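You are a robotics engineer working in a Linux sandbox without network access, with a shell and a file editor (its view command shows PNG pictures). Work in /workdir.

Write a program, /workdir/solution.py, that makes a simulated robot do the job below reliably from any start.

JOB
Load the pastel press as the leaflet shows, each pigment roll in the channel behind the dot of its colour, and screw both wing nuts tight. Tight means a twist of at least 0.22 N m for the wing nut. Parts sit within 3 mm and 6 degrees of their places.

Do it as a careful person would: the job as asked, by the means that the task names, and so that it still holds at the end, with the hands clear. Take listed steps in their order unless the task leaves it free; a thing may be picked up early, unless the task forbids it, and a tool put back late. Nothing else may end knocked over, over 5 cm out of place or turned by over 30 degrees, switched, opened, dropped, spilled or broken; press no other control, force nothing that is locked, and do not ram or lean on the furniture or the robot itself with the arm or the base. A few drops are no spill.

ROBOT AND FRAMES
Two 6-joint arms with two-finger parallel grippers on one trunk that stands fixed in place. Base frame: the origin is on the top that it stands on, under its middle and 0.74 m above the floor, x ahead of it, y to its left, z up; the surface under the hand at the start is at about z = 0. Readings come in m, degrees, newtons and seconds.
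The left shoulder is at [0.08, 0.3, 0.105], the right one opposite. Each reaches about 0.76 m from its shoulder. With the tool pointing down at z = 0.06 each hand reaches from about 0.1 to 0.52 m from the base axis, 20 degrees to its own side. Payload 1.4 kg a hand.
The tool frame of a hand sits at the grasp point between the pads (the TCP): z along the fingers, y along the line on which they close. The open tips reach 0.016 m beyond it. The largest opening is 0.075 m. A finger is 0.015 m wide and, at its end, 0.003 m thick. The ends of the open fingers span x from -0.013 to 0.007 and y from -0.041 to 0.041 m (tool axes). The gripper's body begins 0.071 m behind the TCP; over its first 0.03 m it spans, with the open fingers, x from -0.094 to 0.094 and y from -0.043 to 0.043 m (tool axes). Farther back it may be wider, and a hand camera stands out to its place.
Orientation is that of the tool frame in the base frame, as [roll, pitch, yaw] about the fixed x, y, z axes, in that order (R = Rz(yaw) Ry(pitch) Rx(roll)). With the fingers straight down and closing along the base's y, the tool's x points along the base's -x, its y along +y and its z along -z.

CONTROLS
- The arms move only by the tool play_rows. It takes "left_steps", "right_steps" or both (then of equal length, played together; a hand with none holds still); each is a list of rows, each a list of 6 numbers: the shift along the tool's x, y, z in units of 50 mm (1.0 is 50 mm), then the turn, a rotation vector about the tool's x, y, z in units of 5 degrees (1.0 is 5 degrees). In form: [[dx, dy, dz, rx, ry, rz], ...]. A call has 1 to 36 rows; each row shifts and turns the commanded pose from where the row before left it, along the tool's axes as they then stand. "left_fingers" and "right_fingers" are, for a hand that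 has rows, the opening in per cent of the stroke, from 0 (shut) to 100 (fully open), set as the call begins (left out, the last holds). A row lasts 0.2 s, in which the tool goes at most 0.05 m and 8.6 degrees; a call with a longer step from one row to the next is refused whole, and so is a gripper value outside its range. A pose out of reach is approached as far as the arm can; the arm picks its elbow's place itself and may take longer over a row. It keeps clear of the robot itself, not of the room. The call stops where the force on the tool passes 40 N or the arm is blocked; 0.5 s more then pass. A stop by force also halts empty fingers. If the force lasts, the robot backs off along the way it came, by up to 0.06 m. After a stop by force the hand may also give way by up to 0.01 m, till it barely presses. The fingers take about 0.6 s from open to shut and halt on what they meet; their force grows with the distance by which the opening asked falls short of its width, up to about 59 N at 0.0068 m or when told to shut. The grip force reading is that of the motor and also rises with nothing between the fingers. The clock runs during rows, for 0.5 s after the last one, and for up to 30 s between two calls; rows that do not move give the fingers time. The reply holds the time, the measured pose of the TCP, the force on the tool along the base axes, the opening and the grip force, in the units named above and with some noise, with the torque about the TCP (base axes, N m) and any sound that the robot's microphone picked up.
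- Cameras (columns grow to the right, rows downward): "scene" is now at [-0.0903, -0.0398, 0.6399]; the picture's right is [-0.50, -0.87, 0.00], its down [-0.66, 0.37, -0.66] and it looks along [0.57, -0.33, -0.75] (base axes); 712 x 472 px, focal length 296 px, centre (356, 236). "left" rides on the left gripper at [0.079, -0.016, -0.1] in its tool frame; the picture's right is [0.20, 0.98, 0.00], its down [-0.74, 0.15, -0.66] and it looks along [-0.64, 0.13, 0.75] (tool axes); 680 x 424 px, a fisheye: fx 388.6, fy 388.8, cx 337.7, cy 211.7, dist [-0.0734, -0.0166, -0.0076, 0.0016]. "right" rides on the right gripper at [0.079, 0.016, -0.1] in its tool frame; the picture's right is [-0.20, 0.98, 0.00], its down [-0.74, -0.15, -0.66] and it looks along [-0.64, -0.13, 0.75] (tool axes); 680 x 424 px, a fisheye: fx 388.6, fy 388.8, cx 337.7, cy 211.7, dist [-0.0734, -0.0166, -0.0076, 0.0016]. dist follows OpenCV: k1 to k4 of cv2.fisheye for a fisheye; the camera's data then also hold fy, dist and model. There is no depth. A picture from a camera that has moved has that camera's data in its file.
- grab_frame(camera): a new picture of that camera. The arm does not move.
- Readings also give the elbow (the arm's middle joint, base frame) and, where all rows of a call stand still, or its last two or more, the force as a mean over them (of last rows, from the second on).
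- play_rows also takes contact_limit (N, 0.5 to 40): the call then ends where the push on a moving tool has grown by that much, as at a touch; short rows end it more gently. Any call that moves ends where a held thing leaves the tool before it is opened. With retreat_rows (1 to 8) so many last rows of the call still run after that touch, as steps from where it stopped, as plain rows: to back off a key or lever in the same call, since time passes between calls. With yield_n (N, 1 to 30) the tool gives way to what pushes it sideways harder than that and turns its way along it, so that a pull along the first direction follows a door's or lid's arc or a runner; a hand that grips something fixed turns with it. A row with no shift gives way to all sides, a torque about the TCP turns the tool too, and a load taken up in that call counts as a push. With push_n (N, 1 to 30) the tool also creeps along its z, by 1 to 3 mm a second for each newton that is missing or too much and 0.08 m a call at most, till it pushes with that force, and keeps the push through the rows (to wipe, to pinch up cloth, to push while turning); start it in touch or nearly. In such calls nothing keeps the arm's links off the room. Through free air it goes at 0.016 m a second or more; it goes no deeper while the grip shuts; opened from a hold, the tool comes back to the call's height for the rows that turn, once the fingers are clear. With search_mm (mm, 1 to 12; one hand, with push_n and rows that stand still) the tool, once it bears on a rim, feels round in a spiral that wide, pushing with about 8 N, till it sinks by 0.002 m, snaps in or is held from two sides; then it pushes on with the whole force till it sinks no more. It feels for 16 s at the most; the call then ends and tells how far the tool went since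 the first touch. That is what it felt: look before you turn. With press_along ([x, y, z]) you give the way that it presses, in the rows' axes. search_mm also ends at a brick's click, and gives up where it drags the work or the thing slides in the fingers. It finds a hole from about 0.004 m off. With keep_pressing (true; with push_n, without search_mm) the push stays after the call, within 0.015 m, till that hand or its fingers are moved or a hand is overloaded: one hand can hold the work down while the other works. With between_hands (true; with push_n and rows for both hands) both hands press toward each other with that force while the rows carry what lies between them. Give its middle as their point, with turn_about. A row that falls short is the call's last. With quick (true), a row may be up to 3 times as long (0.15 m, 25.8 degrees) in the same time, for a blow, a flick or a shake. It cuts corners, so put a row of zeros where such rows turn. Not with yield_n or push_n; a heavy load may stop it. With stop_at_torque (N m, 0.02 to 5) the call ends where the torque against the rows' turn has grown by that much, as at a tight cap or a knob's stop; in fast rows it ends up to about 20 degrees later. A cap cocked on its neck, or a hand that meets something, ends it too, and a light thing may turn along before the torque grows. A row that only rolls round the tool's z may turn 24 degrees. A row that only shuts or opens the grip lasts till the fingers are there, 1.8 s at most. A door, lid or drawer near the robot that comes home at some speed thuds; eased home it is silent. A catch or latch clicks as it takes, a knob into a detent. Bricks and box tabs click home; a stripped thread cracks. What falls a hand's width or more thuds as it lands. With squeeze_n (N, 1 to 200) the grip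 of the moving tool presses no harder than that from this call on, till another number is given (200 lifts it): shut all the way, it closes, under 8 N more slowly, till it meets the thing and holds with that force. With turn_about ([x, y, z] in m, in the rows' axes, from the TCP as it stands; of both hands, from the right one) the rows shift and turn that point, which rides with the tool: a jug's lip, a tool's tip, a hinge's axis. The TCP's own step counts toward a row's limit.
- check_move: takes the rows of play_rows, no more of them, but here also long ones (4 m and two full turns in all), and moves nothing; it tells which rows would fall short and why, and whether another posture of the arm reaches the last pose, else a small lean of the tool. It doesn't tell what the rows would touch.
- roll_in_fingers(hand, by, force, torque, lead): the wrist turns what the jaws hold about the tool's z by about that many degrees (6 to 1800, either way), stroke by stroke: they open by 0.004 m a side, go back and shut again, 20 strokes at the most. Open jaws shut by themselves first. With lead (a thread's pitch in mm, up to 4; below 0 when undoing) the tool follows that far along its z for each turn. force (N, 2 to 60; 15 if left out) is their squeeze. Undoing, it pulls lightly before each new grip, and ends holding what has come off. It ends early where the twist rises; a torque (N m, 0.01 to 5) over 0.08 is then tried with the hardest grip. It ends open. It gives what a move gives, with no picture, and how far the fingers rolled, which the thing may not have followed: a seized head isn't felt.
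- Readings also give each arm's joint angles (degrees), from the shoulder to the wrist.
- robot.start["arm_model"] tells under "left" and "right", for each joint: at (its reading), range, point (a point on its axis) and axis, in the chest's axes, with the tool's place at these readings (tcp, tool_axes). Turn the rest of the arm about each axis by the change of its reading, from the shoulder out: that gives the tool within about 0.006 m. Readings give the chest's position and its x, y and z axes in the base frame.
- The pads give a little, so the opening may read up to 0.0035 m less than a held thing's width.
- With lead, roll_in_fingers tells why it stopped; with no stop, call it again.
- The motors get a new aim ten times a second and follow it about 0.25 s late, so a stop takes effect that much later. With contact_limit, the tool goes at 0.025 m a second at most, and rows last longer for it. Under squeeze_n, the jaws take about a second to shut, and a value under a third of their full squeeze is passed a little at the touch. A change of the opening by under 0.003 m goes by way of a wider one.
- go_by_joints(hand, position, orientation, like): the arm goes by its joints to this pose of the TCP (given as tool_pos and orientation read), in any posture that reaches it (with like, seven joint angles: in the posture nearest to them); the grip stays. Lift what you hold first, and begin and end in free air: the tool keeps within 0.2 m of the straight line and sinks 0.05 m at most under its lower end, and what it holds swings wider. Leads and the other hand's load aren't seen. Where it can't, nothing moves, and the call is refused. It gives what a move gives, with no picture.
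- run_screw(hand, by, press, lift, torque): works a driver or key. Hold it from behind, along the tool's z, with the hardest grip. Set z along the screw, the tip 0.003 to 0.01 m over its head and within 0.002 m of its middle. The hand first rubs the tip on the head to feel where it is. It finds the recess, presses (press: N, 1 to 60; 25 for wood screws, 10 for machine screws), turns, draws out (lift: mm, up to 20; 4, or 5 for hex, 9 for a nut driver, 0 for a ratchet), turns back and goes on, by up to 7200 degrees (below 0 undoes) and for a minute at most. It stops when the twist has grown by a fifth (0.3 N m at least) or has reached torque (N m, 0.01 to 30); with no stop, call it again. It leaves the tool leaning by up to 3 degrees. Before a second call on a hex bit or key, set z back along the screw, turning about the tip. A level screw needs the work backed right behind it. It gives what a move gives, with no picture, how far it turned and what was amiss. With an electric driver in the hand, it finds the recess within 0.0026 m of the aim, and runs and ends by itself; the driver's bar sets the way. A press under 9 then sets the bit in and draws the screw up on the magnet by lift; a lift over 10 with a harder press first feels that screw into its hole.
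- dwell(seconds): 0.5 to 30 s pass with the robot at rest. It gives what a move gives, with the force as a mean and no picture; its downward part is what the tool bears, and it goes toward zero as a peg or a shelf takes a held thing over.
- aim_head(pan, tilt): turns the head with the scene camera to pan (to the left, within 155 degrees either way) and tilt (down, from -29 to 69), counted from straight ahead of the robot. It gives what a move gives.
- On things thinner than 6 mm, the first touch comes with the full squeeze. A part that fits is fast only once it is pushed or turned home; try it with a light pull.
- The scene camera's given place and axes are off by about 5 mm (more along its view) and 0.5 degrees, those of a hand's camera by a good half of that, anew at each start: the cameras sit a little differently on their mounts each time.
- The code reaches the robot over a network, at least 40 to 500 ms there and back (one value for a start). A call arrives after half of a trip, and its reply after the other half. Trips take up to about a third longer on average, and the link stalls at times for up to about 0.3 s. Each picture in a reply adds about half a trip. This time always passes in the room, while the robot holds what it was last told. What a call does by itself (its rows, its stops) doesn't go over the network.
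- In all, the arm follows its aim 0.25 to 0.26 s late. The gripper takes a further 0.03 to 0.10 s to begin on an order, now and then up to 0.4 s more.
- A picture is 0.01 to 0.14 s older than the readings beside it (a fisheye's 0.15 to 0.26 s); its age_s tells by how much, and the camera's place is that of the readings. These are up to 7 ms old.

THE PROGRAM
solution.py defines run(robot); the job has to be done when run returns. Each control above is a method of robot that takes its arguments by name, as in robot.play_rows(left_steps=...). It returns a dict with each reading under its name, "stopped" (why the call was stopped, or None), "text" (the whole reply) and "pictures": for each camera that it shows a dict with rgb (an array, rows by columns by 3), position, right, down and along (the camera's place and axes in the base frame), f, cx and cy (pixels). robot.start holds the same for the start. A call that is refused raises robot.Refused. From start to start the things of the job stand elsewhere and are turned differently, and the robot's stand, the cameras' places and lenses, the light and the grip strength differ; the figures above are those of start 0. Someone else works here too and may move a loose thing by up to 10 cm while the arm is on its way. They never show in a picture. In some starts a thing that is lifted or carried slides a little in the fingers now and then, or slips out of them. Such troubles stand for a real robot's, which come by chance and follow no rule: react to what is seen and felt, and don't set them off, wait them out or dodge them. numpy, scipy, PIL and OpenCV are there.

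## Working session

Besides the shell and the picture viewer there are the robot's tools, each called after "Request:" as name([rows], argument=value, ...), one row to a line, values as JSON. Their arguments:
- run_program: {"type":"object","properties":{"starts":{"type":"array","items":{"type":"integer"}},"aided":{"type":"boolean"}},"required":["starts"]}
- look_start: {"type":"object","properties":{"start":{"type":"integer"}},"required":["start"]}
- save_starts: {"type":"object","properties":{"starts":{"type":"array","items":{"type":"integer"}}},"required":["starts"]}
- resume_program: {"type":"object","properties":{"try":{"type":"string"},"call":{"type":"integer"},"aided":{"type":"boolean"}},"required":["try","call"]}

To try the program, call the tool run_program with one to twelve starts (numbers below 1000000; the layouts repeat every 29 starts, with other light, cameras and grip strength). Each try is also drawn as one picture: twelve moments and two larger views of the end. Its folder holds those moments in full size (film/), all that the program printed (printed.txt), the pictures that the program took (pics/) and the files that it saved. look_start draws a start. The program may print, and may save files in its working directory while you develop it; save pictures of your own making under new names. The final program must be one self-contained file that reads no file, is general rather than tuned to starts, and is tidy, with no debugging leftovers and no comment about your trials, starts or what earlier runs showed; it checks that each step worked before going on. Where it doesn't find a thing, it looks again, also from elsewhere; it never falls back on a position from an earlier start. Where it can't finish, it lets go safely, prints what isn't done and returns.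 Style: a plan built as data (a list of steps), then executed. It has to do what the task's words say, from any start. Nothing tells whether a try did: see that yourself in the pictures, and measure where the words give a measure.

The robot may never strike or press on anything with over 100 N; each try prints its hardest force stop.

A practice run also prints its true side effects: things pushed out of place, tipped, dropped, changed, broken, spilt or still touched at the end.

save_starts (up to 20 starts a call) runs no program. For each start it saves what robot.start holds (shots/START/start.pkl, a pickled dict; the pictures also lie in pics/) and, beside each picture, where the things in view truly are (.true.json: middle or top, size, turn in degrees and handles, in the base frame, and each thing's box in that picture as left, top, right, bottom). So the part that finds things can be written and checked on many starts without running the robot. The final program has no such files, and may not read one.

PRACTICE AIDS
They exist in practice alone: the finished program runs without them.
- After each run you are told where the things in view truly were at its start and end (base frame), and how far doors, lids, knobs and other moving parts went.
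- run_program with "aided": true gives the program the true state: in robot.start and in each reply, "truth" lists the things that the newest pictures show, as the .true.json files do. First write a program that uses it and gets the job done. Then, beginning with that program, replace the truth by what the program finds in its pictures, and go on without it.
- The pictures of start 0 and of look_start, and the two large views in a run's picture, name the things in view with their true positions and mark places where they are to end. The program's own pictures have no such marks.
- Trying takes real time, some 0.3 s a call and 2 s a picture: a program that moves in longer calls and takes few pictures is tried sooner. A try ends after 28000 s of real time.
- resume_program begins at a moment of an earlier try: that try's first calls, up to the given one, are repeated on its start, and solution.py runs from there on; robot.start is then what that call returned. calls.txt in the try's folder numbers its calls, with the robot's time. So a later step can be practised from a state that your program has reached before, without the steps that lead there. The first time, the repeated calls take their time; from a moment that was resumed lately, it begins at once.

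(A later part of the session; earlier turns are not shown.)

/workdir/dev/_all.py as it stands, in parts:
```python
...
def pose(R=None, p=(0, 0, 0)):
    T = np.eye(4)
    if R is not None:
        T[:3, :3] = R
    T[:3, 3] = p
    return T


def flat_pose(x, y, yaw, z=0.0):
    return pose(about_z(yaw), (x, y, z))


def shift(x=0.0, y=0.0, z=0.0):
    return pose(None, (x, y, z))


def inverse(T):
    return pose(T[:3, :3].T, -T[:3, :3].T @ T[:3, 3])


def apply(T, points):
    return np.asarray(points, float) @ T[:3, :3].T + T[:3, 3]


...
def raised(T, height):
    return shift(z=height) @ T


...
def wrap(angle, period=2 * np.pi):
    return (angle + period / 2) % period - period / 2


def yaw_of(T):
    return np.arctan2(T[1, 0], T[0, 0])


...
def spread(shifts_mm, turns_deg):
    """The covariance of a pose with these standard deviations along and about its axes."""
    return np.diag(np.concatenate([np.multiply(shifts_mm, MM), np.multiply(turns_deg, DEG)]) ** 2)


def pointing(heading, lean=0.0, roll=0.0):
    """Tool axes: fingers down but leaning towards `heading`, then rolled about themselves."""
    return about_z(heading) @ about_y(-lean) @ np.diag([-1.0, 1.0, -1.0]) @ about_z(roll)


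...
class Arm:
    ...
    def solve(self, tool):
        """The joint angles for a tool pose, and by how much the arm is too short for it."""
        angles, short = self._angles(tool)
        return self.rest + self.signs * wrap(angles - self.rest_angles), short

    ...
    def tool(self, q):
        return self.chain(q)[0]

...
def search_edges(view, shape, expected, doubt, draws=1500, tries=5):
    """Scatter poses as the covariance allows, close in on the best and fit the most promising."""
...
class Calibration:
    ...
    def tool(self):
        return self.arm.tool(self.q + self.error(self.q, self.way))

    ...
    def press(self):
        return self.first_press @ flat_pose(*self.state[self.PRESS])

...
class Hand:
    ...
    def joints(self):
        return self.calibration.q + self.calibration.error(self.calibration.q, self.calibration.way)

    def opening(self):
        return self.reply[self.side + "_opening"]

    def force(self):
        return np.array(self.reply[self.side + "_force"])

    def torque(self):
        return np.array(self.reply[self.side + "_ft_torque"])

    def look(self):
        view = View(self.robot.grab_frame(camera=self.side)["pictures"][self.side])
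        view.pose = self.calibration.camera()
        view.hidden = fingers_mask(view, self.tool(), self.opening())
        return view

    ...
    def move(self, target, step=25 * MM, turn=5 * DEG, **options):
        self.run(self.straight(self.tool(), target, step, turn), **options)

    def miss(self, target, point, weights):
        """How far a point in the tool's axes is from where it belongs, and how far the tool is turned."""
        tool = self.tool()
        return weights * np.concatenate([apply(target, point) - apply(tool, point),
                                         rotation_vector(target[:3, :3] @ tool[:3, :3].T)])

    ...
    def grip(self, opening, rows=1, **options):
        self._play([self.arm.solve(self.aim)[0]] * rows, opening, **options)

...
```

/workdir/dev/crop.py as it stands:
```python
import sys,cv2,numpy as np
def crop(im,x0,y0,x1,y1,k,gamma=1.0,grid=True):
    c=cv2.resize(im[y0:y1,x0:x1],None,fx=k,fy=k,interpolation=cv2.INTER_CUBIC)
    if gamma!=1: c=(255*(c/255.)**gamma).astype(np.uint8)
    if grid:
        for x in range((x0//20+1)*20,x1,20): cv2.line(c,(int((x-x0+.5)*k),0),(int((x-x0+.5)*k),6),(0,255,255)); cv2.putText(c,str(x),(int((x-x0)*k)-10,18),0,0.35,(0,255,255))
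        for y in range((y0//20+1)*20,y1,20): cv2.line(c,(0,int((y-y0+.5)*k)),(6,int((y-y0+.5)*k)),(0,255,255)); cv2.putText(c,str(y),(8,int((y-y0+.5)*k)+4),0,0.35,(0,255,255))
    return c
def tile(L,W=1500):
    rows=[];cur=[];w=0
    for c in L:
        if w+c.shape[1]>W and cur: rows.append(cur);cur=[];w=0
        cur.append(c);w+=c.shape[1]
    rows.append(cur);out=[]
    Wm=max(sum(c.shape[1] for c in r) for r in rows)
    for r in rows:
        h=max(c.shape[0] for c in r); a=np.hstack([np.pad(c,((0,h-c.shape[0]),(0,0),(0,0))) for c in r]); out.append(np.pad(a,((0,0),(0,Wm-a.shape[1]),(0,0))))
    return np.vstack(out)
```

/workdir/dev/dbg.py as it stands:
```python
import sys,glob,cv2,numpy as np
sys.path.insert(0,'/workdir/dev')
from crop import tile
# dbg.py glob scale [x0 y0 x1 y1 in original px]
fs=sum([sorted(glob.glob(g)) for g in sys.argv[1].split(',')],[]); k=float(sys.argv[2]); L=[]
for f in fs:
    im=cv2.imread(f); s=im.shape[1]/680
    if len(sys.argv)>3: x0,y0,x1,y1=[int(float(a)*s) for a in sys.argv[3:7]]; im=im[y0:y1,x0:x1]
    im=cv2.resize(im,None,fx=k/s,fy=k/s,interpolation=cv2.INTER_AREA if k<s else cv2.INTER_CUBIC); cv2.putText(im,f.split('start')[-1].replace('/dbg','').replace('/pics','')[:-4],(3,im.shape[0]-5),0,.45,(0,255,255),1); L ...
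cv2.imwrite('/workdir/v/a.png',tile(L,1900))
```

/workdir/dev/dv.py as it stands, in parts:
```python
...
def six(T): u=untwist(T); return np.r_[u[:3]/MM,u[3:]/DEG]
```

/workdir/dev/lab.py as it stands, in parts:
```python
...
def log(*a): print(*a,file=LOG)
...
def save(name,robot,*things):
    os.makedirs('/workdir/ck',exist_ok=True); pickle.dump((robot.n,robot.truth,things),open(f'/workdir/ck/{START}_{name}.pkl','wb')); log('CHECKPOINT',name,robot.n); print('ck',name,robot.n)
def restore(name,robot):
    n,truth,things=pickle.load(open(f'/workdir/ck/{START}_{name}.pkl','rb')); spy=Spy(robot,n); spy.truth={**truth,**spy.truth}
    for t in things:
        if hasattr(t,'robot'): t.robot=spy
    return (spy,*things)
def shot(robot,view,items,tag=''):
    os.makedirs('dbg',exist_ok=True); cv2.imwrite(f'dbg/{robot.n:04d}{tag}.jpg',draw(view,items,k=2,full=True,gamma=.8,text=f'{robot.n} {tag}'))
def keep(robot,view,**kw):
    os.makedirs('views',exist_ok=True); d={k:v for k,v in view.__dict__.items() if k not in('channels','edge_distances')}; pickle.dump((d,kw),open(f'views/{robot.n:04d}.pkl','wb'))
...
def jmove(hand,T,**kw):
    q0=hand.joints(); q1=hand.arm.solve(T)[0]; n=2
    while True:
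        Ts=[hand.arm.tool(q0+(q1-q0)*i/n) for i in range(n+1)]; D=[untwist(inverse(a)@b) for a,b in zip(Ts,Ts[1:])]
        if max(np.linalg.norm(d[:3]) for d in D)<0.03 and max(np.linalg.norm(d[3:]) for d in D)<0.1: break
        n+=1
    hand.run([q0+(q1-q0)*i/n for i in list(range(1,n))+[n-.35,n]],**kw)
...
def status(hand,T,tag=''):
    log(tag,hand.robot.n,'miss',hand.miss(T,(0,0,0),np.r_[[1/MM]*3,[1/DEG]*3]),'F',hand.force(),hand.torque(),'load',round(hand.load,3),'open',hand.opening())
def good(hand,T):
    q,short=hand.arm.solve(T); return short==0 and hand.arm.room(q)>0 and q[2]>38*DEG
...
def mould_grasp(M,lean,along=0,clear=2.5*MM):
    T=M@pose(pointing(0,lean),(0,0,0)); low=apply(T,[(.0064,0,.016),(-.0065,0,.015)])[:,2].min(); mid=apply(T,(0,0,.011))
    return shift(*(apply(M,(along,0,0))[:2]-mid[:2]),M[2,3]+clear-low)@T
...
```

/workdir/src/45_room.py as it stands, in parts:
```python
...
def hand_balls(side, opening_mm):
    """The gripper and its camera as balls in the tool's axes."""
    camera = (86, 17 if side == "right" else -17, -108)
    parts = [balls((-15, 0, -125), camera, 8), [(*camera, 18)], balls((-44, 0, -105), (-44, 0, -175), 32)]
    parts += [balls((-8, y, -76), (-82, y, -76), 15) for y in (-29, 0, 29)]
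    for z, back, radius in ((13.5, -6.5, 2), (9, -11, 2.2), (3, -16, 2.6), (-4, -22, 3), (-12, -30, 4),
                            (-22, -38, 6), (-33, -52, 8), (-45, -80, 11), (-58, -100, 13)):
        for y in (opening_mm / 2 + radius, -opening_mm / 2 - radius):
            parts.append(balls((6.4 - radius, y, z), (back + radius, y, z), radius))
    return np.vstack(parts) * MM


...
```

View /workdir/v/a.png

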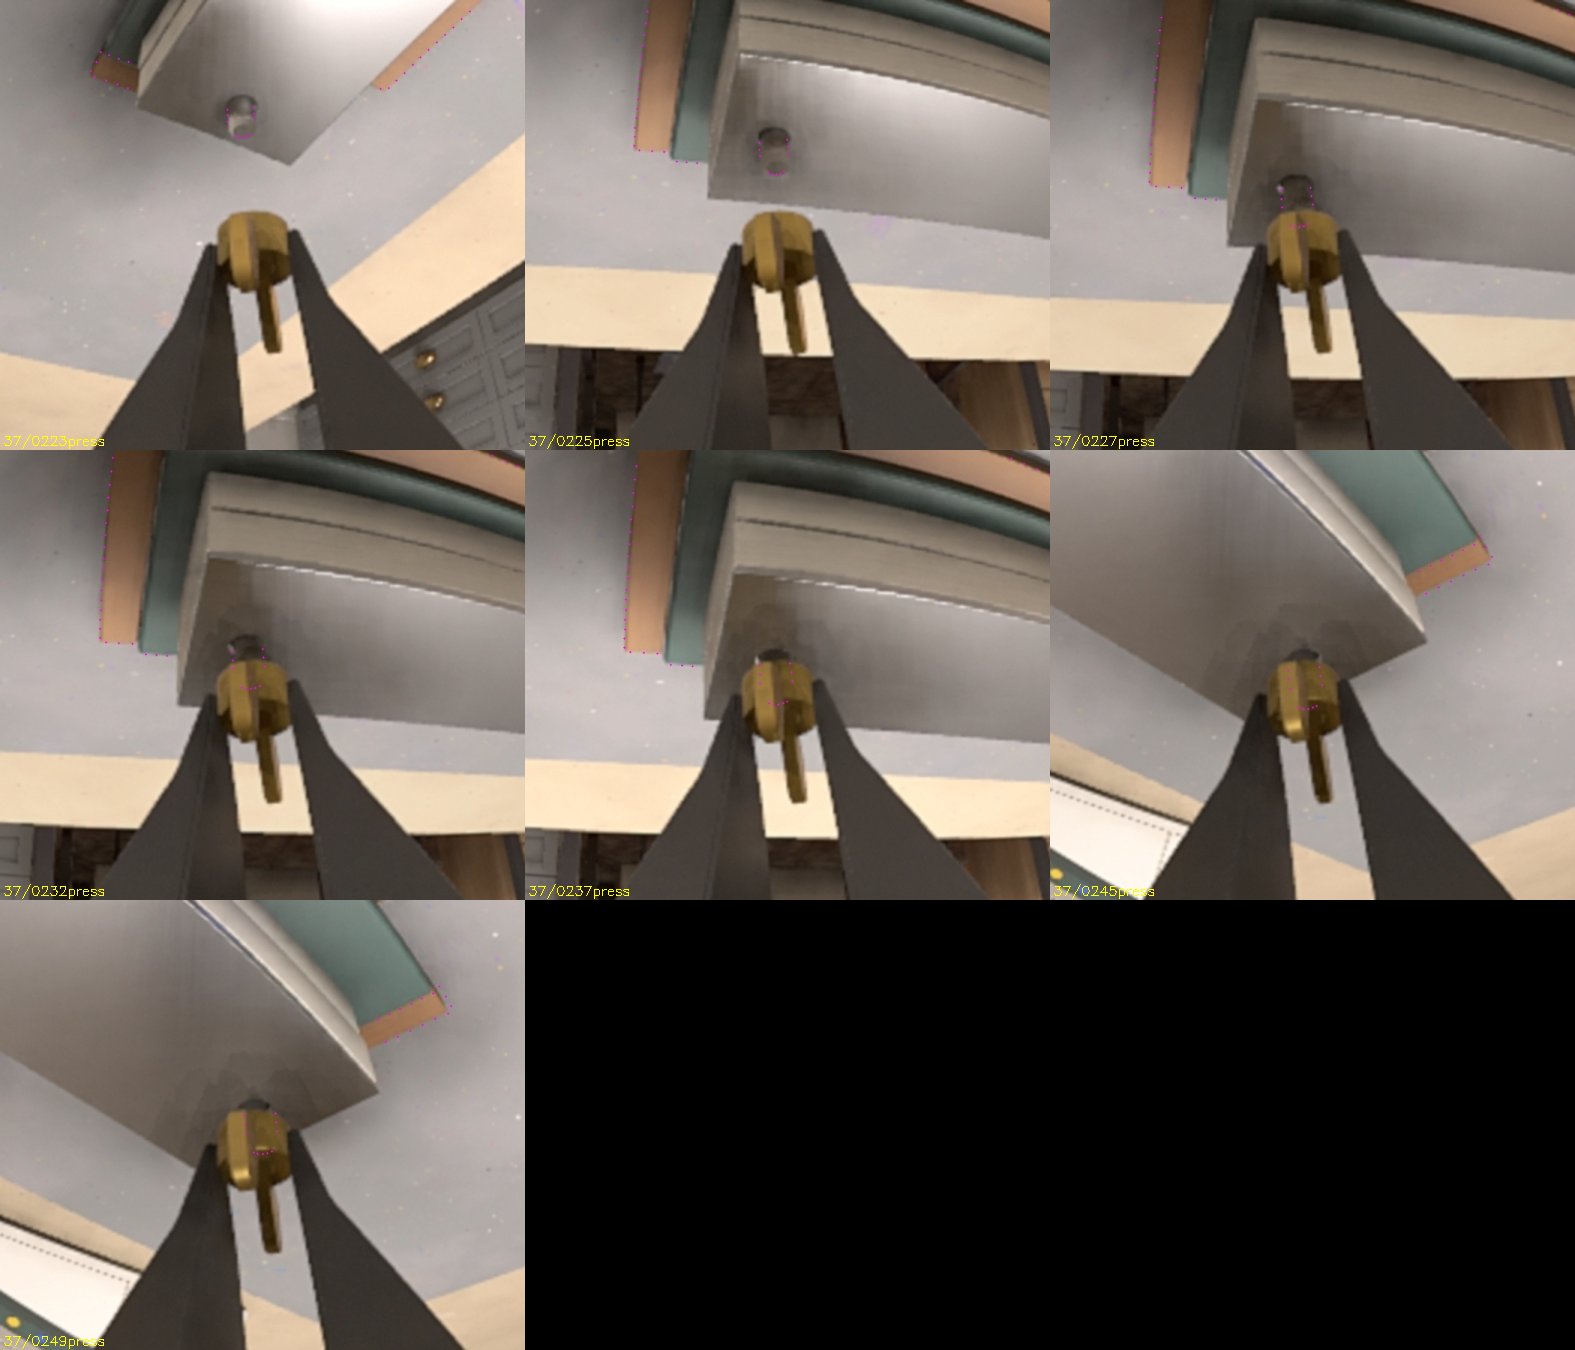

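```bash
cd /workdir; sed -i 's/\[(\*camera, 18)\]/[(*camera, 22)]/' src/45_room.py
cat > solution.py <<'E'
import sys; sys.path.insert(0,'/workdir/dev')
from lab import *
def run(robot):
    robot,hand,held,ax=restore('nut_turned',robot); C=hand.calibration
    N=hand.tool()@held; N=flat_pose(*N[:2,3],yaw_of(N),N[2,3])
    hand.run([hand.joints()],free=False); hand.grip(.04,3); hand.move(raised(hand.tool(),.04),step=8*MM)
    lean=40*DEG
    def see(N):
        v=hand.look(); fits=[search_edges(v,nut_outline,N@flat_pose(0,0,a*DEG),spread([1.5,1.5,1.5],[.5,.5,20]),400,2) for a in (0,45,90,135)]; f=max(fits,key=lambda f:f.score)
        shot(robot,v,[(nut_outline,f.place)],'nut'); keep(robot,v,nut=f.place); t=[t for t in robot.truth['wing nut'] if t['centre'][2]>.05]
        log('nut',robot.n,round(f.share,2),f.count,six(inverse(flat_pose(*(C.press()@shift(-STUD_X))[:2,3],ax))@f.place),[(x['centre'],x['yaw']) for x in t])
        return flat_pose(*f.place[:2,3],yaw_of(f.place),f.place[2,3])
    def tip(N,a,z,r=.015):
        T=pose(pointing(ax,lean)); low=apply(T,[(.0064,0,.0156),(-.0065,0,.0143)])[:,2].min(); mid=apply(T,(0,0,.011))
        return shift(N[0,3]+r*np.cos(a)-mid[0],N[1,3]+r*np.sin(a)-mid[1],N[2,3]+z-low)@T
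    jmove(hand,tip(N,0,.04,0),opening=0.); N=see(N)
    for k in range(6):
        a=yaw_of(N)+90*DEG
        hand.move(tip(N,a,.032),step=8*MM); hand.move(tip(N,a,.015),step=4*MM,free=False); status(hand,tip(N,a,.015),'in')
        for quarter in range(4):
            hand.run([hand.arm.solve(tip(N,a-(quarter*4+i+1)*22.5*DEG,.015))[0] for i in range(4)],free=False) if k in (0,3) else None
            if k in (0,3): status(hand,tip(N,a-(quarter+1)*90*DEG,.015),'  q')
        if k not in (0,3): hand.run([hand.arm.solve(tip(N,a-(i+1)*22.5*DEG,.015))[0] for i in range(16)],free=False); status(hand,tip(N,a,.015),'  round')
        hand.move(raised(hand.tool(),.02),step=5*MM,free=False); hand.move(tip(N,0,.04,0),step=8*MM); N=see(N)
    save('nut_down',robot,hand,N,ax)
E
```

```text
(no output)
```

Request:
resume_program(try="014_start37", call=245, aided=true)

```text
start 37: the program ran to its end; ended at 639 s after 47 calls; force stops 0; side effects: none; picture: runs/015_start37/film.png
truly, at the start (base frame, m): lower mould middle [0.582, -0.196, 0.019], turned 139.0 degrees; steel-backed upper mould middle [0.598, -0.443, 0.02], turned -45.0 degrees; blue pigment roll middle [0.242, -0.098, 0.026], turned 135.0 degrees; yellow pigment roll middle [0.203, -0.059, 0.026], turned 135.0 degrees; red pigment roll middle [0.281, -0.136, 0.026], turned 135.0 degrees; wing nut middle [0.351, -0.045, 0.023], turned 135.0 degrees; wing nut middle [0.291, 0.016, 0.023], turned 135.0 degrees; press bed middle [0.455, -0.252, 0.042], turned 135.0 degrees; press work board middle [0.45, -0.257, 0.011], turned 135.0 degrees; leaflet middle [0.317, -0.535, 0.133], turned 139.0 degrees
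truly, at the end (base frame, m): lower mould middle [0.45, -0.257, 0.033], turned 135.0 degrees; steel-backed upper mould middle [0.451, -0.257, 0.052], turned -45.0 degrees; wing nut middle [0.499, -0.305, 0.081], turned -11.0 degrees; wing nut middle [0.291, 0.016, 0.023], turned 135.0 degrees; press bed middle [0.455, -0.252, 0.042], turned 135.0 degrees; press work board middle [0.45, -0.257, 0.011], turned 135.0 degrees; leaflet middle [0.317, -0.535, 0.133], turned 139.0 degrees
ck nut_down 292
```

```bash
cd /workdir; cat runs/015_start37/log.txt; python dev/dbg.py 'runs/015_start37/dbg/*nut*' 1.5 190 0 490 230
```

```text
nut 250 0.9 82 [ -0.49   0.31  69.33   0.16  -0.07 -67.35] [([0.499, -0.305, 0.081], 111.0)]
in 252 miss [-0.49  0.17 -0.52  0.34  0.06 -0.16] F [-1.3  0.3  0.4] [-0.01 -0.03 -0.01] load 0.0 open 0.0
  q 253 miss [-4.74 -5.1  -3.12 -0.81  1.13 -0.97] F [0.8 0.2 1. ] [0.   0.01 0.02] load 0.0 open 0.0
  q 254 miss [-3.88 -0.89 -1.14 -0.03  0.77 -0.27] F [ 1.7 -0.7  1. ] [-0.02 -0.04  0.03] load 0.0 open 0.0
  q 255 miss [ 0.18  5.12 -0.72  0.99  0.11  0.63] F [-1.8 -1.1 -0.4] [-0.05 -0.01  0.01] load 0.0 open 0.0
  q 256 miss [ 1.2  -0.42  0.86  0.1  -0.13 -0.03] F [-0.4  0.7 -0.6] [ 0.01 -0.03  0.  ] load 0.0 open 0.0
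nut 259 0.9 85 [ -0.54   0.14  69.17   0.24  -0.04 -75.91] [([0.499, -0.305, 0.081], 102.0)]
in 261 miss [ 0.32  0.13  0.77 -0.06 -0.12 -0.16] F [1.5 0.9 0.3] [0.02 0.04 0.01] load 0.0 open 0.0
  round 262 miss [ 1.95  0.36  1.25 -0.04 -0.25  0.08] F [-0.9 -0.1  0.6] [ 0.01  0.03 -0.03] load 0.0 open 0.0
nut 265 0.89 85 [ -0.37  -0.23  69.46   0.27  -0.11 -77.48] [([0.499, -0.305, 0.081], 100.0)]
in 267 miss [-0.65 -0.34 -1.24 -0.06 -0.03 -0.1 ] F [-0.4 -0.5  0. ] [ 0.02 -0.04  0.  ] load 0.0 open 0.0
  round 268 miss [ 1.28 -0.93  0.6  -0.12 -0.24  0.15] F [2.2 0.  0.6] [0.01 0.06 0.05] load 0.0 open 0.0
nut 271 0.85 88 [ -0.38  -0.06  69.29   0.17  -0.25 -87.3 ] [([0.499, -0.305, 0.081], 91.0)]
in 273 miss [ 0.23  0.2  -0.29 -0.15 -0.03 -0.03] F [-2.3 -0.5 -0.3] [ 0.03 -0.02 -0.04] load 0.0 open 0.0
  q 274 miss [-6.08 -4.78 -4.37 -0.71  1.54 -0.6 ] F [2.3 0.8 1.7] [0.01 0.03 0.  ] load 0.0 open 0.0
  q 275 miss [-2.81 -0.43 -2.9  -0.15  1.01 -0.01] F [ 0.3 -0.9  0.1] [ 0.04 -0.07 -0.01] load 0.0 open 0.0
  q 276 miss [-0.17  5.34 -1.2   0.84  0.1   0.7 ] F [-0.9 -1.7 -0.8] [-0.03 -0.04  0.02] load 0.0 open 0.0
  q 277 miss [ 0.61 -0.93 -1.03  0.1   0.05  0.08] F [-1.6  0.3 -1.1] [ 0.03  0.03 -0.01] load 0.0 open 0.0
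nut 280 0.85 87 [  -0.15    0.5    69.11    0.21   -0.19 -101.59] [([0.499, -0.305, 0.081], 77.0)]
in 282 miss [ 0.2  -1.11 -1.67 -0.15 -0.14 -0.  ] F [0.  0.1 1. ] [ 0.03  0.   -0.02] load 0.0 open 0.0
  round 283 miss [14.26 -6.82  1.36 -1.3  -2.97 -0.94] F [-5.9  2.   0.4] [ 0.01 -0.05 -0.03] load 0.0 open 0.0
nut 286 0.92 70 [ 0.1   0.1  68.75 -0.07  0.06 26.14] [([0.499, -0.305, 0.081], 25.0)]
in 288 miss [-0.02  0.51  0.51 -0.07 -0.03  0.  ] F [-0.4  0.6 -0.2] [-0.02  0.02  0.  ] load 0.0 open 0.0
  round 289 miss [ 3.86 11.8  -2.18  2.39 -0.59  1.38] F [-2.  -1.6 -0.7] [-0.08 -0.06  0.01] load 0.0 open 0.0
nut 292 0.94 59 [ -0.29   0.23  68.92  -0.06  -0.13 170.82] [([0.499, -0.305, 0.081], -11.0)]
CHECKPOINT nut_down 292
```

View /workdir/v/a.png

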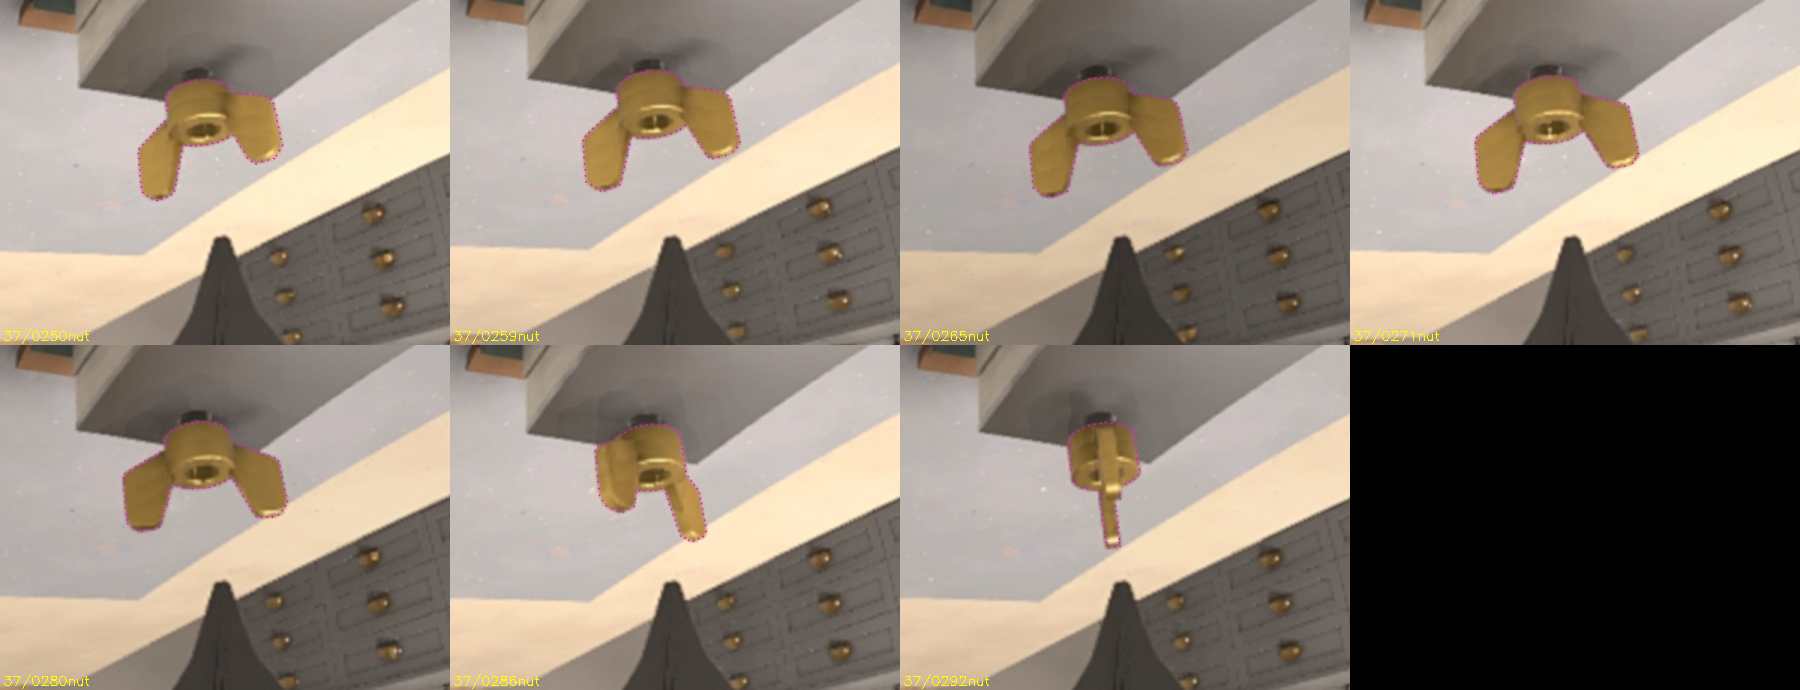

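```bash
cd /workdir; cat > solution.py <<'E'
import sys; sys.path.insert(0,'/workdir/dev')
from lab import *
def run(robot):
    robot,hand,N,ax=restore('nut_down',robot); C=hand.calibration
    lean=35*DEG
    def see(N):
        v=hand.look(); fits=[search_edges(v,nut_outline,N@flat_pose(0,0,a*DEG),spread([1.5,1.5,1.5],[.5,.5,20]),400,2) for a in (0,45,90,135)]; f=max(fits,key=lambda f:f.score)
        shot(robot,v,[(nut_outline,f.place)],'nut'); t=[t for t in robot.truth['wing nut'] if t['centre'][2]>.05]
        log('nut',robot.n,round(f.share,2),f.count,six(inverse(flat_pose(*(C.press()@shift(-STUD_X))[:2,3],ax))@f.place),[(x['centre'],x['yaw']) for x in t])
        return flat_pose(*f.place[:2,3],yaw_of(f.place),f.place[2,3])
    def at(N,h,z=0): return raised(mould_grasp(flat_pose(*N[:2,3],ax+h*DEG,N[2,3]),lean,0,2*MM),z)
    log([(t,bool(good(hand,at(N,t)))) for t in range(-120,121,20)])
    hand.grip(.055)
    def turn(h0,h1,step,z=0,**kw):
        hs=np.linspace(h0,h1,int(abs(h1-h0)/step+.999)+1)[1:]
        hand.run([hand.arm.solve(at(N,h,z))[0] for h in hs],free=False,**kw)
    tests=[('hub',0),('end',0),('hub',45),('end',20),('hub',-30),('end',-20),('hub',30),('end',30),('hub',0),('end',0),('hub',0),('end',0),('hub',0),('end',0),('hub',0),('end',0),('hub',0),('end',0)]
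    for kind,d in tests:
        w=(yaw_of(N)-ax)/DEG; h=wrap(w-d-(90 if kind=='end' else 0),180)
        if h>80 or h<-50: kind='hub' if kind=='end' else 'end'; h=wrap(h+90,180)
        jmove(hand,at(N,h,.03)); hand.move(at(N,h),step=6*MM,free=False); status(hand,at(N,h),f'{kind} {d} h={h:.0f}')
        hand.grip(0,4); status(hand,at(N,h),'   shut')
        if N[2,3]<.0635: save('nut_near',robot,hand,N,ax,h); break
        turn(h,-80,6); status(hand,at(N,-80),f'   turned, expect {wrap(w-(h+80),180):.0f}')
        hand.run([hand.joints()],free=False); hand.grip(.055,2); hand.move(at(N,-80,.03),step=8*MM); N=see(N)
E
```

```text
(no output)
```

Request:
resume_program(try="015_start37", call=292, aided=true)

```text
start 37: the program ran to its end; ended at 971 s after 132 calls; force stops 0; side effects: press nut0 is still touched; picture: runs/016_start37/film.png
truly, at the start (base frame, m): lower mould middle [0.582, -0.196, 0.019], turned 139.0 degrees; steel-backed upper mould middle [0.598, -0.443, 0.02], turned -45.0 degrees; blue pigment roll middle [0.242, -0.098, 0.026], turned 135.0 degrees; yellow pigment roll middle [0.203, -0.059, 0.026], turned 135.0 degrees; red pigment roll middle [0.281, -0.136, 0.026], turned 135.0 degrees; wing nut middle [0.351, -0.045, 0.023], turned 135.0 degrees; wing nut middle [0.291, 0.016, 0.023], turned 135.0 degrees; press bed middle [0.455, -0.252, 0.042], turned 135.0 degrees; press work board middle [0.45, -0.257, 0.011], turned 135.0 degrees; leaflet middle [0.317, -0.535, 0.133], turned 139.0 degrees
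truly, at the end (base frame, m): lower mould middle [0.451, -0.257, 0.033], turned 135.0 degrees; steel-backed upper mould middle [0.451, -0.257, 0.052], turned -45.0 degrees; wing nut middle [0.499, -0.305, 0.076], turned 10.0 degrees; wing nut middle [0.291, 0.016, 0.023], turned 135.0 degrees; press bed middle [0.455, -0.253, 0.042], turned 135.0 degrees; press work board middle [0.451, -0.257, 0.011], turned 135.0 degrees; leaflet middle [0.317, -0.535, 0.133], turned 139.0 degrees
ck nut_near 424
```

```bash
cd /workdir; cat runs/016_start37/log.txt
```

```text
[(-120, False), (-100, False), (-80, True), (-60, True), (-40, True), (-20, True), (0, True), (20, True), (40, True), (60, True), (80, True), (100, False), (120, False)]
hub 0 h=-9 295 miss [-0.76 -0.09  0.03 -0.04 -0.03 -0.04] F [2.1 0.  0.9] [-0.01  0.04  0.02] load 0.0 open 0.0547
   shut 296 miss [-0.65 -0.2   0.25 -0.11 -0.02  0.01] F [ 1.2 -0.4  1.2] [-0.02  0.1   0.03] load 0.0 open 0.0167
   turned, expect -80 297 miss [ 0.02  0.1   0.84 -0.2  -0.18  0.35] F [-0.3 -1.5  0.1] [ 0.02 -0.1  -0.01] load 0.0 open 0.0167
nut 301 0.82 62 [ -0.69   1.07  68.32  -0.26   0.14 -81.57] [([0.499, -0.305, 0.081], -82.0)]
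end 0 h=8 303 miss [-0.24 -0.11 -1.02 -0.14  0.01  0.09] F [0.9 0.4 0.3] [ 0.03 -0.03 -0.02] load 0.0 open 0.0547
   shut 304 miss [-0.43 -0.02 -0.84 -0.03  0.03  0.13] F [0.4 0.2 0.4] [ 0.03  0.04 -0.01] load 0.0 open 0.04
   turned, expect 10 305 miss [ 0.06  0.05 -0.05  0.06  0.1  -0.12] F [-1.9 -0.6  0.3] [-0.07 -0.02  0.04] load 0.0 open 0.04
nut 309 0.87 85 [-0.62  0.24 67.99 -0.2   0.05 11.55] [([0.499, -0.305, 0.081], -170.0)]
hub 45 h=-33 311 miss [ 0.64  0.35 -1.45  0.12  0.02  0.17] F [-1.2  0.6 -1.1] [0.   0.   0.01] load 0.0 open 0.055
   shut 312 miss [ 0.05 -0.12 -1.68  0.01  0.25  0.14] F [-0.5  0.3  1.4] [ 0.02 -0.03 -0.03] load 0.0 open 0.0159
   turned, expect -35 313 miss [ 0.35 -0.27 -1.06 -0.06  0.15 -0.47] F [-0.2 -0.3  0.1] [-0.05  0.08  0.01] load 0.0 open 0.0159
nut 317 0.9 66 [ -1.08   0.01  67.04   0.15   0.15 121.44] [([0.499, -0.305, 0.08], 120.0)]
end 20 h=11 319 miss [ 0.15  0.62 -1.24 -0.03 -0.17  0.11] F [-0.4 -0.2 -0.7] [-0.04 -0.02  0.  ] load 0.0 open 0.0547
   shut 320 miss [ 0.52 -0.12 -1.48 -0.19 -0.2   0.04] F [1.4 0.2 1.7] [ 0.05  0.04 -0.05] load 0.0 open 0.0384
   turned, expect 30 321 miss [-0.02 -0.78 -0.39 -0.43  0.03 -0.01] F [-2.5  0.7  0.7] [-0.03 -0.07 -0.01] load 0.0 open 0.0384
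nut 325 0.87 82 [  -0.93    0.26   67.13    0.03   -0.24 -148.69] [([0.499, -0.305, 0.08], 30.0)]
hub -30 h=61 327 miss [-0.03 -0.56  1.98 -0.23 -0.09 -0.14] F [ 2.5 -0.9  0.3] [ 0.   -0.01  0.04] load 0.0 open 0.0554
   shut 328 miss [-0.33 -0.45  2.18 -0.15  0.04 -0.32] F [1.  0.2 1.1] [ 0.04 -0.08  0.  ] load 0.0 open 0.0158
   turned, expect 70 329 miss [-0.37  0.25  2.69 -0.3  -0.2   0.16] F [1.3 0.3 1.7] [-0.02  0.   -0.02] load 0.0 open 0.0158
nut 333 0.87 61 [  -0.62   -0.77   66.21   -0.19   -0.19 -101.07] [([0.499, -0.305, 0.079], -102.0)]
end -20 h=9 335 miss [-0.5  -0.01 -0.51 -0.15 -0.12  0.01] F [-0.1  0.3 -0.1] [ 0.05 -0.05 -0.02] load 0.0 open 0.0545
   shut 336 miss [-0.31 -1.27 -0.18 -0.38 -0.14 -0.16] F [ 1.3 -0.3  1.2] [0.05 0.1  0.07] load 0.0 open 0.0387
   turned, expect -10 337 miss [ 0.03 -1.09  0.39 -0.36  0.39  0.46] F [ 0.8  0.5 -0.7] [ 0.06 -0.08  0.01] load 0.0 open 0.0384
nut 341 0.88 86 [ -0.73   0.16  66.39  -0.06   0.25 -11.96] [([0.499, -0.305, 0.079], 167.0)]
hub 30 h=-42 343 miss [ 0.22 -0.25 -0.06  0.01 -0.17 -0.05] F [ 0.   0.4 -0.4] [ 0.   -0.02  0.02] load 0.0 open 0.0553
   shut 344 miss [ 0.14 -0.29 -0.01  0.   -0.17  0.05] F [0.  0.2 0. ] [ 0.02 -0.04  0.03] load 0.0 open 0.0156
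   turned, expect -50 345 miss [-0.12 -1.06  0.12 -0.11 -0.09  0.19] F [0.8 0.3 1.2] [ 0.03 -0.11  0.06] load 0.0 open 0.0156
nut 349 0.89 67 [ -0.78  -0.11  66.03  -0.07   0.14 121.1 ] [([0.499, -0.305, 0.079], 120.0)]
end 30 h=1 351 miss [-0.03  0.03 -0.9  -0.03  0.03 -0.01] F [-0.7  0.7 -0.7] [ 0.    0.01 -0.02] load 0.0 open 0.0547
   shut 352 miss [ 1.49 -0.36 -0.3  -0.12 -0.25 -0.17] F [-0.6  1.2  0.4] [-0.08  0.04 -0.02] load 0.0 open 0.0157
   turned, expect 40 353 miss [ 0.4  -1.29  0.42 -0.53 -0.07 -0.25] F [ 0.2  0.  -0.3] [-0.04 -0.03  0.03] load 0.0 open 0.0157
nut 357 0.83 61 [  -0.89   -1.12   65.89   -0.14   -0.23 -100.14] [([0.499, -0.305, 0.079], 79.0)]
hub 0 h=80 359 miss [ 1.72 -0.29 -0.75 -0.16 -0.34  0.09] F [1.4 0.  0.8] [ 0.    0.05 -0.02] load 0.0 open 0.0546
   shut 360 miss [-0.07 -0.1  -0.61 -0.1  -0.04  0.06] F [1.  0.9 0.6] [ 0.01  0.03 -0.02] load 0.0 open 0.0157
   turned, expect -80 361 miss [ 0.45 -1.7   0.28 -0.55  0.07 -0.35] F [-3.8 -0.3 -0.2] [-0.09 -0.09  0.  ] load 0.0 open 0.0157
nut 365 0.93 65 [ -0.22  -1.32  65.5   -0.13  -0.05 -59.46] [([0.499, -0.305, 0.078], -60.0)]
end 0 h=31 367 miss [ 1.18  0.89 -0.98 -0.07  0.09  0.18] F [ 1.2  0.3 -1.6] [-0.03  0.04 -0.03] load 0.0 open 0.0545
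   shut 368 miss [ 1.83 -0.74 -0.4  -0.28 -0.13  0.02] F [-2.3  0.4  1.1] [ 0.03 -0.01  0.01] load 0.0 open 0.0404
   turned, expect 10 369 miss [ 0.96 -2.81  0.04 -0.87  0.32 -0.01] F [-1.3  0.2  0. ] [ 0.02 -0.23  0.02] load 0.0 open 0.0404
nut 373 0.89 87 [-0.4  -0.42 65.12 -0.22  0.06 10.26] [([0.499, -0.305, 0.078], -171.0)]
hub 0 h=10 375 miss [-0.07  0.81 -0.97  0.14 -0.02  0.05] F [1.1 0.6 0.6] [-0.02  0.05 -0.03] load 0.0 open 0.055
   shut 376 miss [ 0.1  -0.29 -0.93 -0.26 -0.07 -0.14] F [0.9 0.  0.7] [-0.06  0.04  0.02] load 0.0 open 0.0167
   turned, expect -80 377 miss [ 0.35 -1.22 -0.3  -0.42 -0.05 -0.05] F [-1.7  0.   0.5] [-0.02 -0.07  0.03] load 0.0 open 0.0167
nut 381 0.84 60 [-0.77 -0.12 64.59  0.19  0.29 99.14] [([0.499, -0.305, 0.078], 99.0)]
end 0 h=9 383 miss [-0.32  0.84  0.68  0.01 -0.11 -0.09] F [-1.9  0.4 -0.1] [-0.03 -0.01 -0.01] load 0.0 open 0.0546
   shut 384 miss [-0.33  0.14  0.91 -0.23 -0.14 -0.27] F [0.2 0.1 0.4] [-0.01  0.   -0.03] load 0.0 open 0.04
   turned, expect 10 385 miss [-0.27 -0.42  1.7  -0.45  0.11 -0.06] F [-1.  -0.2  0. ] [ 0.04 -0.09  0.02] load 0.0 open 0.04
nut 389 0.88 86 [  -0.9     0.38   64.54   -0.23   -0.17 -169.39] [([0.499, -0.305, 0.077], 10.0)]
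hub 0 h=11 391 miss [ 0.96  0.49 -0.66  0.   -0.25 -0.03] F [ 0.5 -0.2 -0.1] [ 0.01 -0.01  0.01] load 0.0 open 0.0551
   shut 392 miss [ 0.87  0.5  -0.64  0.   -0.25 -0.03] F [-0.6  0.7 -0.2] [ 0.   -0.02  0.01] load 0.0 open 0.0166
   turned, expect -80 393 miss [ 0.41 -0.7   0.24 -0.34  0.03 -0.4 ] F [-2.2 -0.5 -0.2] [ 0.01 -0.01  0.06] load 0.0 open 0.0166
nut 397 0.85 59 [ -0.64  -0.74  64.29  -0.28   0.27 -79.8 ] [([0.499, -0.305, 0.077], -80.0)]
end 0 h=10 399 miss [ 1.81  1.2  -0.13  0.08 -0.23 -0.07] F [ 0.1  0.4 -0.1] [-0.04  0.02  0.  ] load 0.0 open 0.0546
   shut 400 miss [ 2.1  -0.06  0.08 -0.25 -0.18 -0.16] F [ 0.2 -0.4  0.9] [0.06 0.07 0.  ] load 0.0 open 0.04
   turned, expect 10 401 miss [ 0.75 -1.83  0.71 -0.65  0.18  0.09] F [-2.5 -0.2 -0.5] [-0.02 -0.17  0.07] load 0.0 open 0.04
nut 405 0.85 87 [-1.12 -1.06 63.92 -0.1   0.07 10.76] [([0.499, -0.305, 0.077], -171.0)]
hub 0 h=11 407 miss [ 1.23  0.93  0.66 -0.2   0.02  0.21] F [-0.1  0.   0. ] [-0.01  0.01 -0.03] load 0.0 open 0.0551
   shut 408 miss [ 1.49 -0.33  0.69 -0.52 -0.02  0.01] F [ 0.2  0.2 -0.2] [-0.03 -0.05  0.  ] load 0.0 open 0.0167
   turned, expect -80 409 miss [-0.19 -1.63  0.98 -0.77  0.32 -0.11] F [ 1.4 -0.2 -0.1] [-0.05  0.01 -0.05] load 0.0 open 0.0167
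nut 413 0.84 59 [-0.98 -1.31 63.62  0.18  0.18 99.04] [([0.499, -0.305, 0.076], 99.0)]
end 0 h=9 415 miss [ 0.47  0.32 -0.49  0.   -0.01 -0.01] F [-1.5 -0.1 -0.4] [ 0.02 -0.02  0.  ] load 0.0 open 0.0544
   shut 416 miss [ 0.45 -0.69 -0.42 -0.32  0.06 -0.04] F [1.3 0.6 0.9] [0.12 0.1  0.01] load 0.0 open 0.0399
   turned, expect 10 417 miss [ 0.22 -1.8   0.15 -0.48  0.36 -0.12] F [ 0.3  0.1 -0.6] [-0.04 -0.17  0.07] load 0.0 open 0.0399
nut 421 0.89 86 [  -0.63   -0.59   63.37   -0.15   -0.2  -169.34] [([0.499, -0.305, 0.076], 10.0)]
hub 0 h=11 423 miss [-0.   -0.11 -0.62 -0.05 -0.15  0.01] F [ 0.5 -0.3  0.7] [0.02 0.   0.  ] load 0.0 open 0.0552
   shut 424 miss [ 0.18 -0.49 -0.49 -0.25 -0.19 -0.04] F [1.8 0.6 0.3] [0.03 0.09 0.  ] load 0.0 open 0.0168
CHECKPOINT nut_near 424
```

```bash
cd /workdir; cat > solution.py <<'E'
import sys; sys.path.insert(0,'/workdir/dev')
from lab import *
def run(robot):
    robot,hand,N,ax,h=restore('nut_near',robot); C=hand.calibration
    lean=35*DEG
    def at(N,h,z=0): return raised(mould_grasp(flat_pose(*N[:2,3],ax+h*DEG,N[2,3]),lean,0,2*MM),z)
    def lag(h): return -hand.miss(at(N,h),(0,0,0),np.ones(6))[5]/DEG
    def yaw(): hand.look(); return [(x['centre'][2],x['yaw']) for x in robot.truth['wing nut'] if x['centre'][2]>.05]
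    def go(h): hand.run([hand.arm.solve(at(N,h))[0]],free=False); log('h',round(h,1),'lag',round(lag(h),2),'T',hand.torque(),hand.force(),hand.opening(),robot.n)
    for stroke in range(6):
        while h>-80 and lag(h)<.9: h-=6; go(h)
        if lag(h)>=.9: break
        hand.run([hand.joints()],free=False); hand.grip(.055,2); hand.move(at(N,h,.03),step=8*MM); h2=h+90
        hand.run([hand.arm.solve(at(N,x,.03))[0] for x in np.linspace(h,h2,13)[1:]]); h=h2; N=raised(N,-.0003); hand.move(at(N,h),step=6*MM,free=False); hand.grip(0,4); log('regrip',yaw())
    save('nut_snug',robot,hand,N,ax,h); log(yaw())
    for k in range(24):
        h-=1.5; go(h)
        if k%3==2: log(yaw())
        if lag(h)>14: break
    hand.run([hand.joints()],free=False); hand.grip(.055,2); log(yaw()); hand.move(raised(hand.tool(),.03),step=8*MM); log(yaw())
E
```

```text
(no output)
```

Request:
resume_program(try="016_start37", call=424, aided=true)

```text
start 37: the program ran to its end; ended at 1139 s after 110 calls; force stops 0; side effects: none; picture: runs/017_start37/film.png
truly, at the start (base frame, m): lower mould middle [0.582, -0.196, 0.019], turned 139.0 degrees; steel-backed upper mould middle [0.598, -0.443, 0.02], turned -45.0 degrees; blue pigment roll middle [0.242, -0.098, 0.026], turned 135.0 degrees; yellow pigment roll middle [0.203, -0.059, 0.026], turned 135.0 degrees; red pigment roll middle [0.281, -0.136, 0.026], turned 135.0 degrees; wing nut middle [0.351, -0.045, 0.023], turned 135.0 degrees; wing nut middle [0.291, 0.016, 0.023], turned 135.0 degrees; press bed middle [0.455, -0.252, 0.042], turned 135.0 degrees; press work board middle [0.45, -0.257, 0.011], turned 135.0 degrees; leaflet middle [0.317, -0.535, 0.133], turned 139.0 degrees
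truly, at the end (base frame, m): lower mould middle [0.451, -0.257, 0.033], turned 135.0 degrees; steel-backed upper mould middle [0.45, -0.257, 0.052], turned -45.0 degrees; wing nut middle [0.499, -0.305, 0.075], turned 27.0 degrees; wing nut middle [0.292, 0.016, 0.023], turned 135.0 degrees; press bed middle [0.455, -0.253, 0.042], turned 135.0 degrees; press work board middle [0.451, -0.257, 0.011], turned 135.0 degrees; leaflet middle [0.317, -0.535, 0.133], turned 139.0 degrees
ck nut_snug 496
```

```bash
cd /workdir; cut -c1-100 runs/017_start37/log.txt | tail -62
```

```text
h -67.3 lag 0.26 T [ 0.06 -0.18  0.06] [-2.1 -1.3  0.2] 0.04 459
h -73.3 lag -0.35 T [ 0.1  -0.3  -0.06] [ 0.4 -0.5  0.4] 0.04 460
h -79.3 lag -0.61 T [ 0.1  -0.36  0.  ] [ 1.2 -0.1  0.1] 0.04 461
h -85.3 lag -0.53 T [ 0.   -0.36  0.01] [-0.7  0.6  0.5] 0.04 462
regrip [(0.075, -177.0)]
h -1.3 lag 0.32 T [0.01 0.02 0.03] [ 1.7 -0.7  0.7] 0.0167 470
h -7.3 lag 0.36 T [0.11 0.07 0.09] [ 0.8 -0.4 -0.3] 0.0167 471
h -13.3 lag 0.34 T [-0.01  0.03  0.02] [ 1.7  0.4 -0.4] 0.0167 472
h -19.3 lag 0.69 T [-0.13  0.06  0.08] [ 0.7 -0.3  0.7] 0.0167 473
h -25.3 lag 0.39 T [-0.01 -0.06  0.07] [0.1 1.  0.3] 0.0167 474
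h -31.3 lag 0.6 T [-0.01 -0.05  0.04] [-1.  -1.4 -1. ] 0.0167 475
h -37.3 lag 0.36 T [-0.03 -0.04  0.03] [-2.1 -1.3 -0.2] 0.0167 476
h -43.3 lag 0.53 T [ 0.07 -0.06  0.06] [ 2.1 -0.9 -0.6] 0.0167 477
h -49.3 lag 0.55 T [ 0.02 -0.03  0.04] [ 1.4 -0.3 -0.5] 0.0167 478
h -55.3 lag 0.12 T [ 0.07 -0.08  0.02] [-1.   0.8  0. ] 0.0167 479
h -61.3 lag 0.56 T [0.03 0.03 0.04] [-1.3  0.2 -0.2] 0.0167 480
h -67.3 lag 0.34 T [0.05 0.03 0.05] [-1.2 -0.3  0.1] 0.0167 481
h -73.3 lag 0.23 T [ 0.   -0.16  0.01] [-3.3 -0.4 -0.3] 0.0167 482
h -79.3 lag 0.26 T [ 0.01 -0.01  0.07] [-3.2 -0.4 -0.1] 0.0167 483
h -85.3 lag 0.1 T [-0.01 -0.08  0.01] [ 1.  -0.6  0.2] 0.0167 484
regrip [(0.075, 93.0)]
h -1.3 lag 0.41 T [0.11 0.04 0.03] [-0.3  0.8  0.1] 0.0401 492
h -7.3 lag 0.54 T [0.02 0.04 0.03] [2.3 1.  1.9] 0.0401 493
h -13.3 lag 0.49 T [ 0.   -0.19  0.01] [-0.7  0.8 -0.2] 0.0401 494
h -19.3 lag 0.49 T [ 0.1  -0.09  0.02] [ 0.9 -0.5  2.5] 0.0401 495
h -25.3 lag 0.94 T [-0.05  0.08  0.03] [-0.6  1.  -0.5] 0.0401 496
CHECKPOINT nut_snug 496
[(0.075, 64.0)]
h -26.8 lag 0.8 T [ 0.02 -0.04  0.08] [ 0.1 -0.4 -0.2] 0.0401 498
h -28.3 lag 0.91 T [ 0.05 -0.05  0.07] [-1.5 -1.3 -0.5] 0.0401 499
h -29.8 lag 1.23 T [-0.01 -0.01  0.1 ] [-1.4 -1.6  0. ] 0.0401 500
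[(0.075, 60.0)]
h -31.3 lag 0.54 T [-0.04 -0.05  0.07] [-1.  -0.2  0.6] 0.0401 502
h -32.8 lag 0.61 T [-0.04 -0.07  0.  ] [ 0.1 -0.5  0.8] 0.0401 503
h -34.3 lag 0.77 T [ 0.06 -0.05  0.09] [-1.1 -0.5  0.1] 0.0401 504
[(0.075, 55.0)]
h -35.8 lag 0.79 T [-0.02 -0.28  0.12] [-4.  -0.7  0.6] 0.0401 506
h -37.3 lag 0.71 T [-0.03 -0.17  0.06] [-2.7 -0.2 -0.5] 0.0401 507
h -38.8 lag 0.66 T [ 0.08 -0.18  0.06] [ 0.8 -0.8  0.5] 0.0401 508
[(0.075, 51.0)]
h -40.3 lag 0.59 T [-0.08  0.03  0.05] [ 0.4 -1.4 -0.3] 0.0401 510
h -41.8 lag 0.75 T [0.04 0.02 0.02] [-2.4 -1.   0. ] 0.0401 511
h -43.3 lag 0.86 T [-0.01 -0.16  0.11] [-1.2 -0.6 -0.1] 0.0401 512
[(0.075, 46.0)]
h -44.8 lag 1.29 T [0.06 0.07 0.1 ] [-1.7 -0.8 -0.6] 0.0401 514
h -46.3 lag 1.0 T [0.02 0.15 0.04] [-0.5 -0.9 -0.4] 0.0401 515
h -47.8 lag 0.57 T [0.06 0.06 0.06] [-1.3 -0.3  0. ] 0.0401 516
[(0.075, 41.0)]
h -49.3 lag 0.55 T [-0.02 -0.2   0.12] [-0.8 -1.  -0.2] 0.0401 518
h -50.8 lag 0.36 T [ 0.04 -0.22  0.08] [-2.  -0.9  1. ] 0.0401 519
h -52.3 lag 1.03 T [0.04 0.09 0.07] [-2.4 -1.6 -0.4] 0.0401 520
[(0.075, 37.0)]
h -53.8 lag 0.25 T [ 0.07 -0.26  0.08] [-2.8 -1.5  0.5] 0.0401 522
h -55.3 lag 0.92 T [0.   0.09 0.04] [-2.3 -1.7  0.8] 0.0401 523
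h -56.8 lag 0.59 T [-0.03 -0.13  0.06] [-1.  -1.  -0.5] 0.0401 524
[(0.075, 32.0)]
h -58.3 lag 0.32 T [0.05 0.01 0.05] [ 0.1  0.  -0.1] 0.0401 526
h -59.8 lag 0.54 T [-0.01 -0.08  0.07] [-0.2 -0.6 -0.4] 0.0401 527
h -61.3 lag 0.01 T [ 0.1  -0.06  0.02] [ 0.  -1.4  0.2] 0.0401 528
[(0.075, 27.0)]
[(0.075, 27.0)]
[(0.075, 27.0)]
```

```bash
cd /workdir; python - <<'E'
s=open('solution.py').read()
s=s.replace("restore('nut_near'","restore('nut_snug'").replace("save('nut_snug'","save('nut_snug2'").replace('<.9','<2.2').replace('>=.9','>=2.2').replace('h-=6','h-=8').replace('range(24)','range(30)').replace('h-=1.5','h-=2').replace("k%3==2","k%5==4").replace("h>-80","h>-72")
s=s.replace("log('h',round(h,1),'lag',round(lag(h),2),'T',hand.torque(),hand.force(),hand.opening(),robot.n)","log('h',round(h,1),'lag',round(lag(h),2),'T',hand.torque()[2],robot.n)")
open('solution.py','w').write(s)
E
```

```text
(no output)
```

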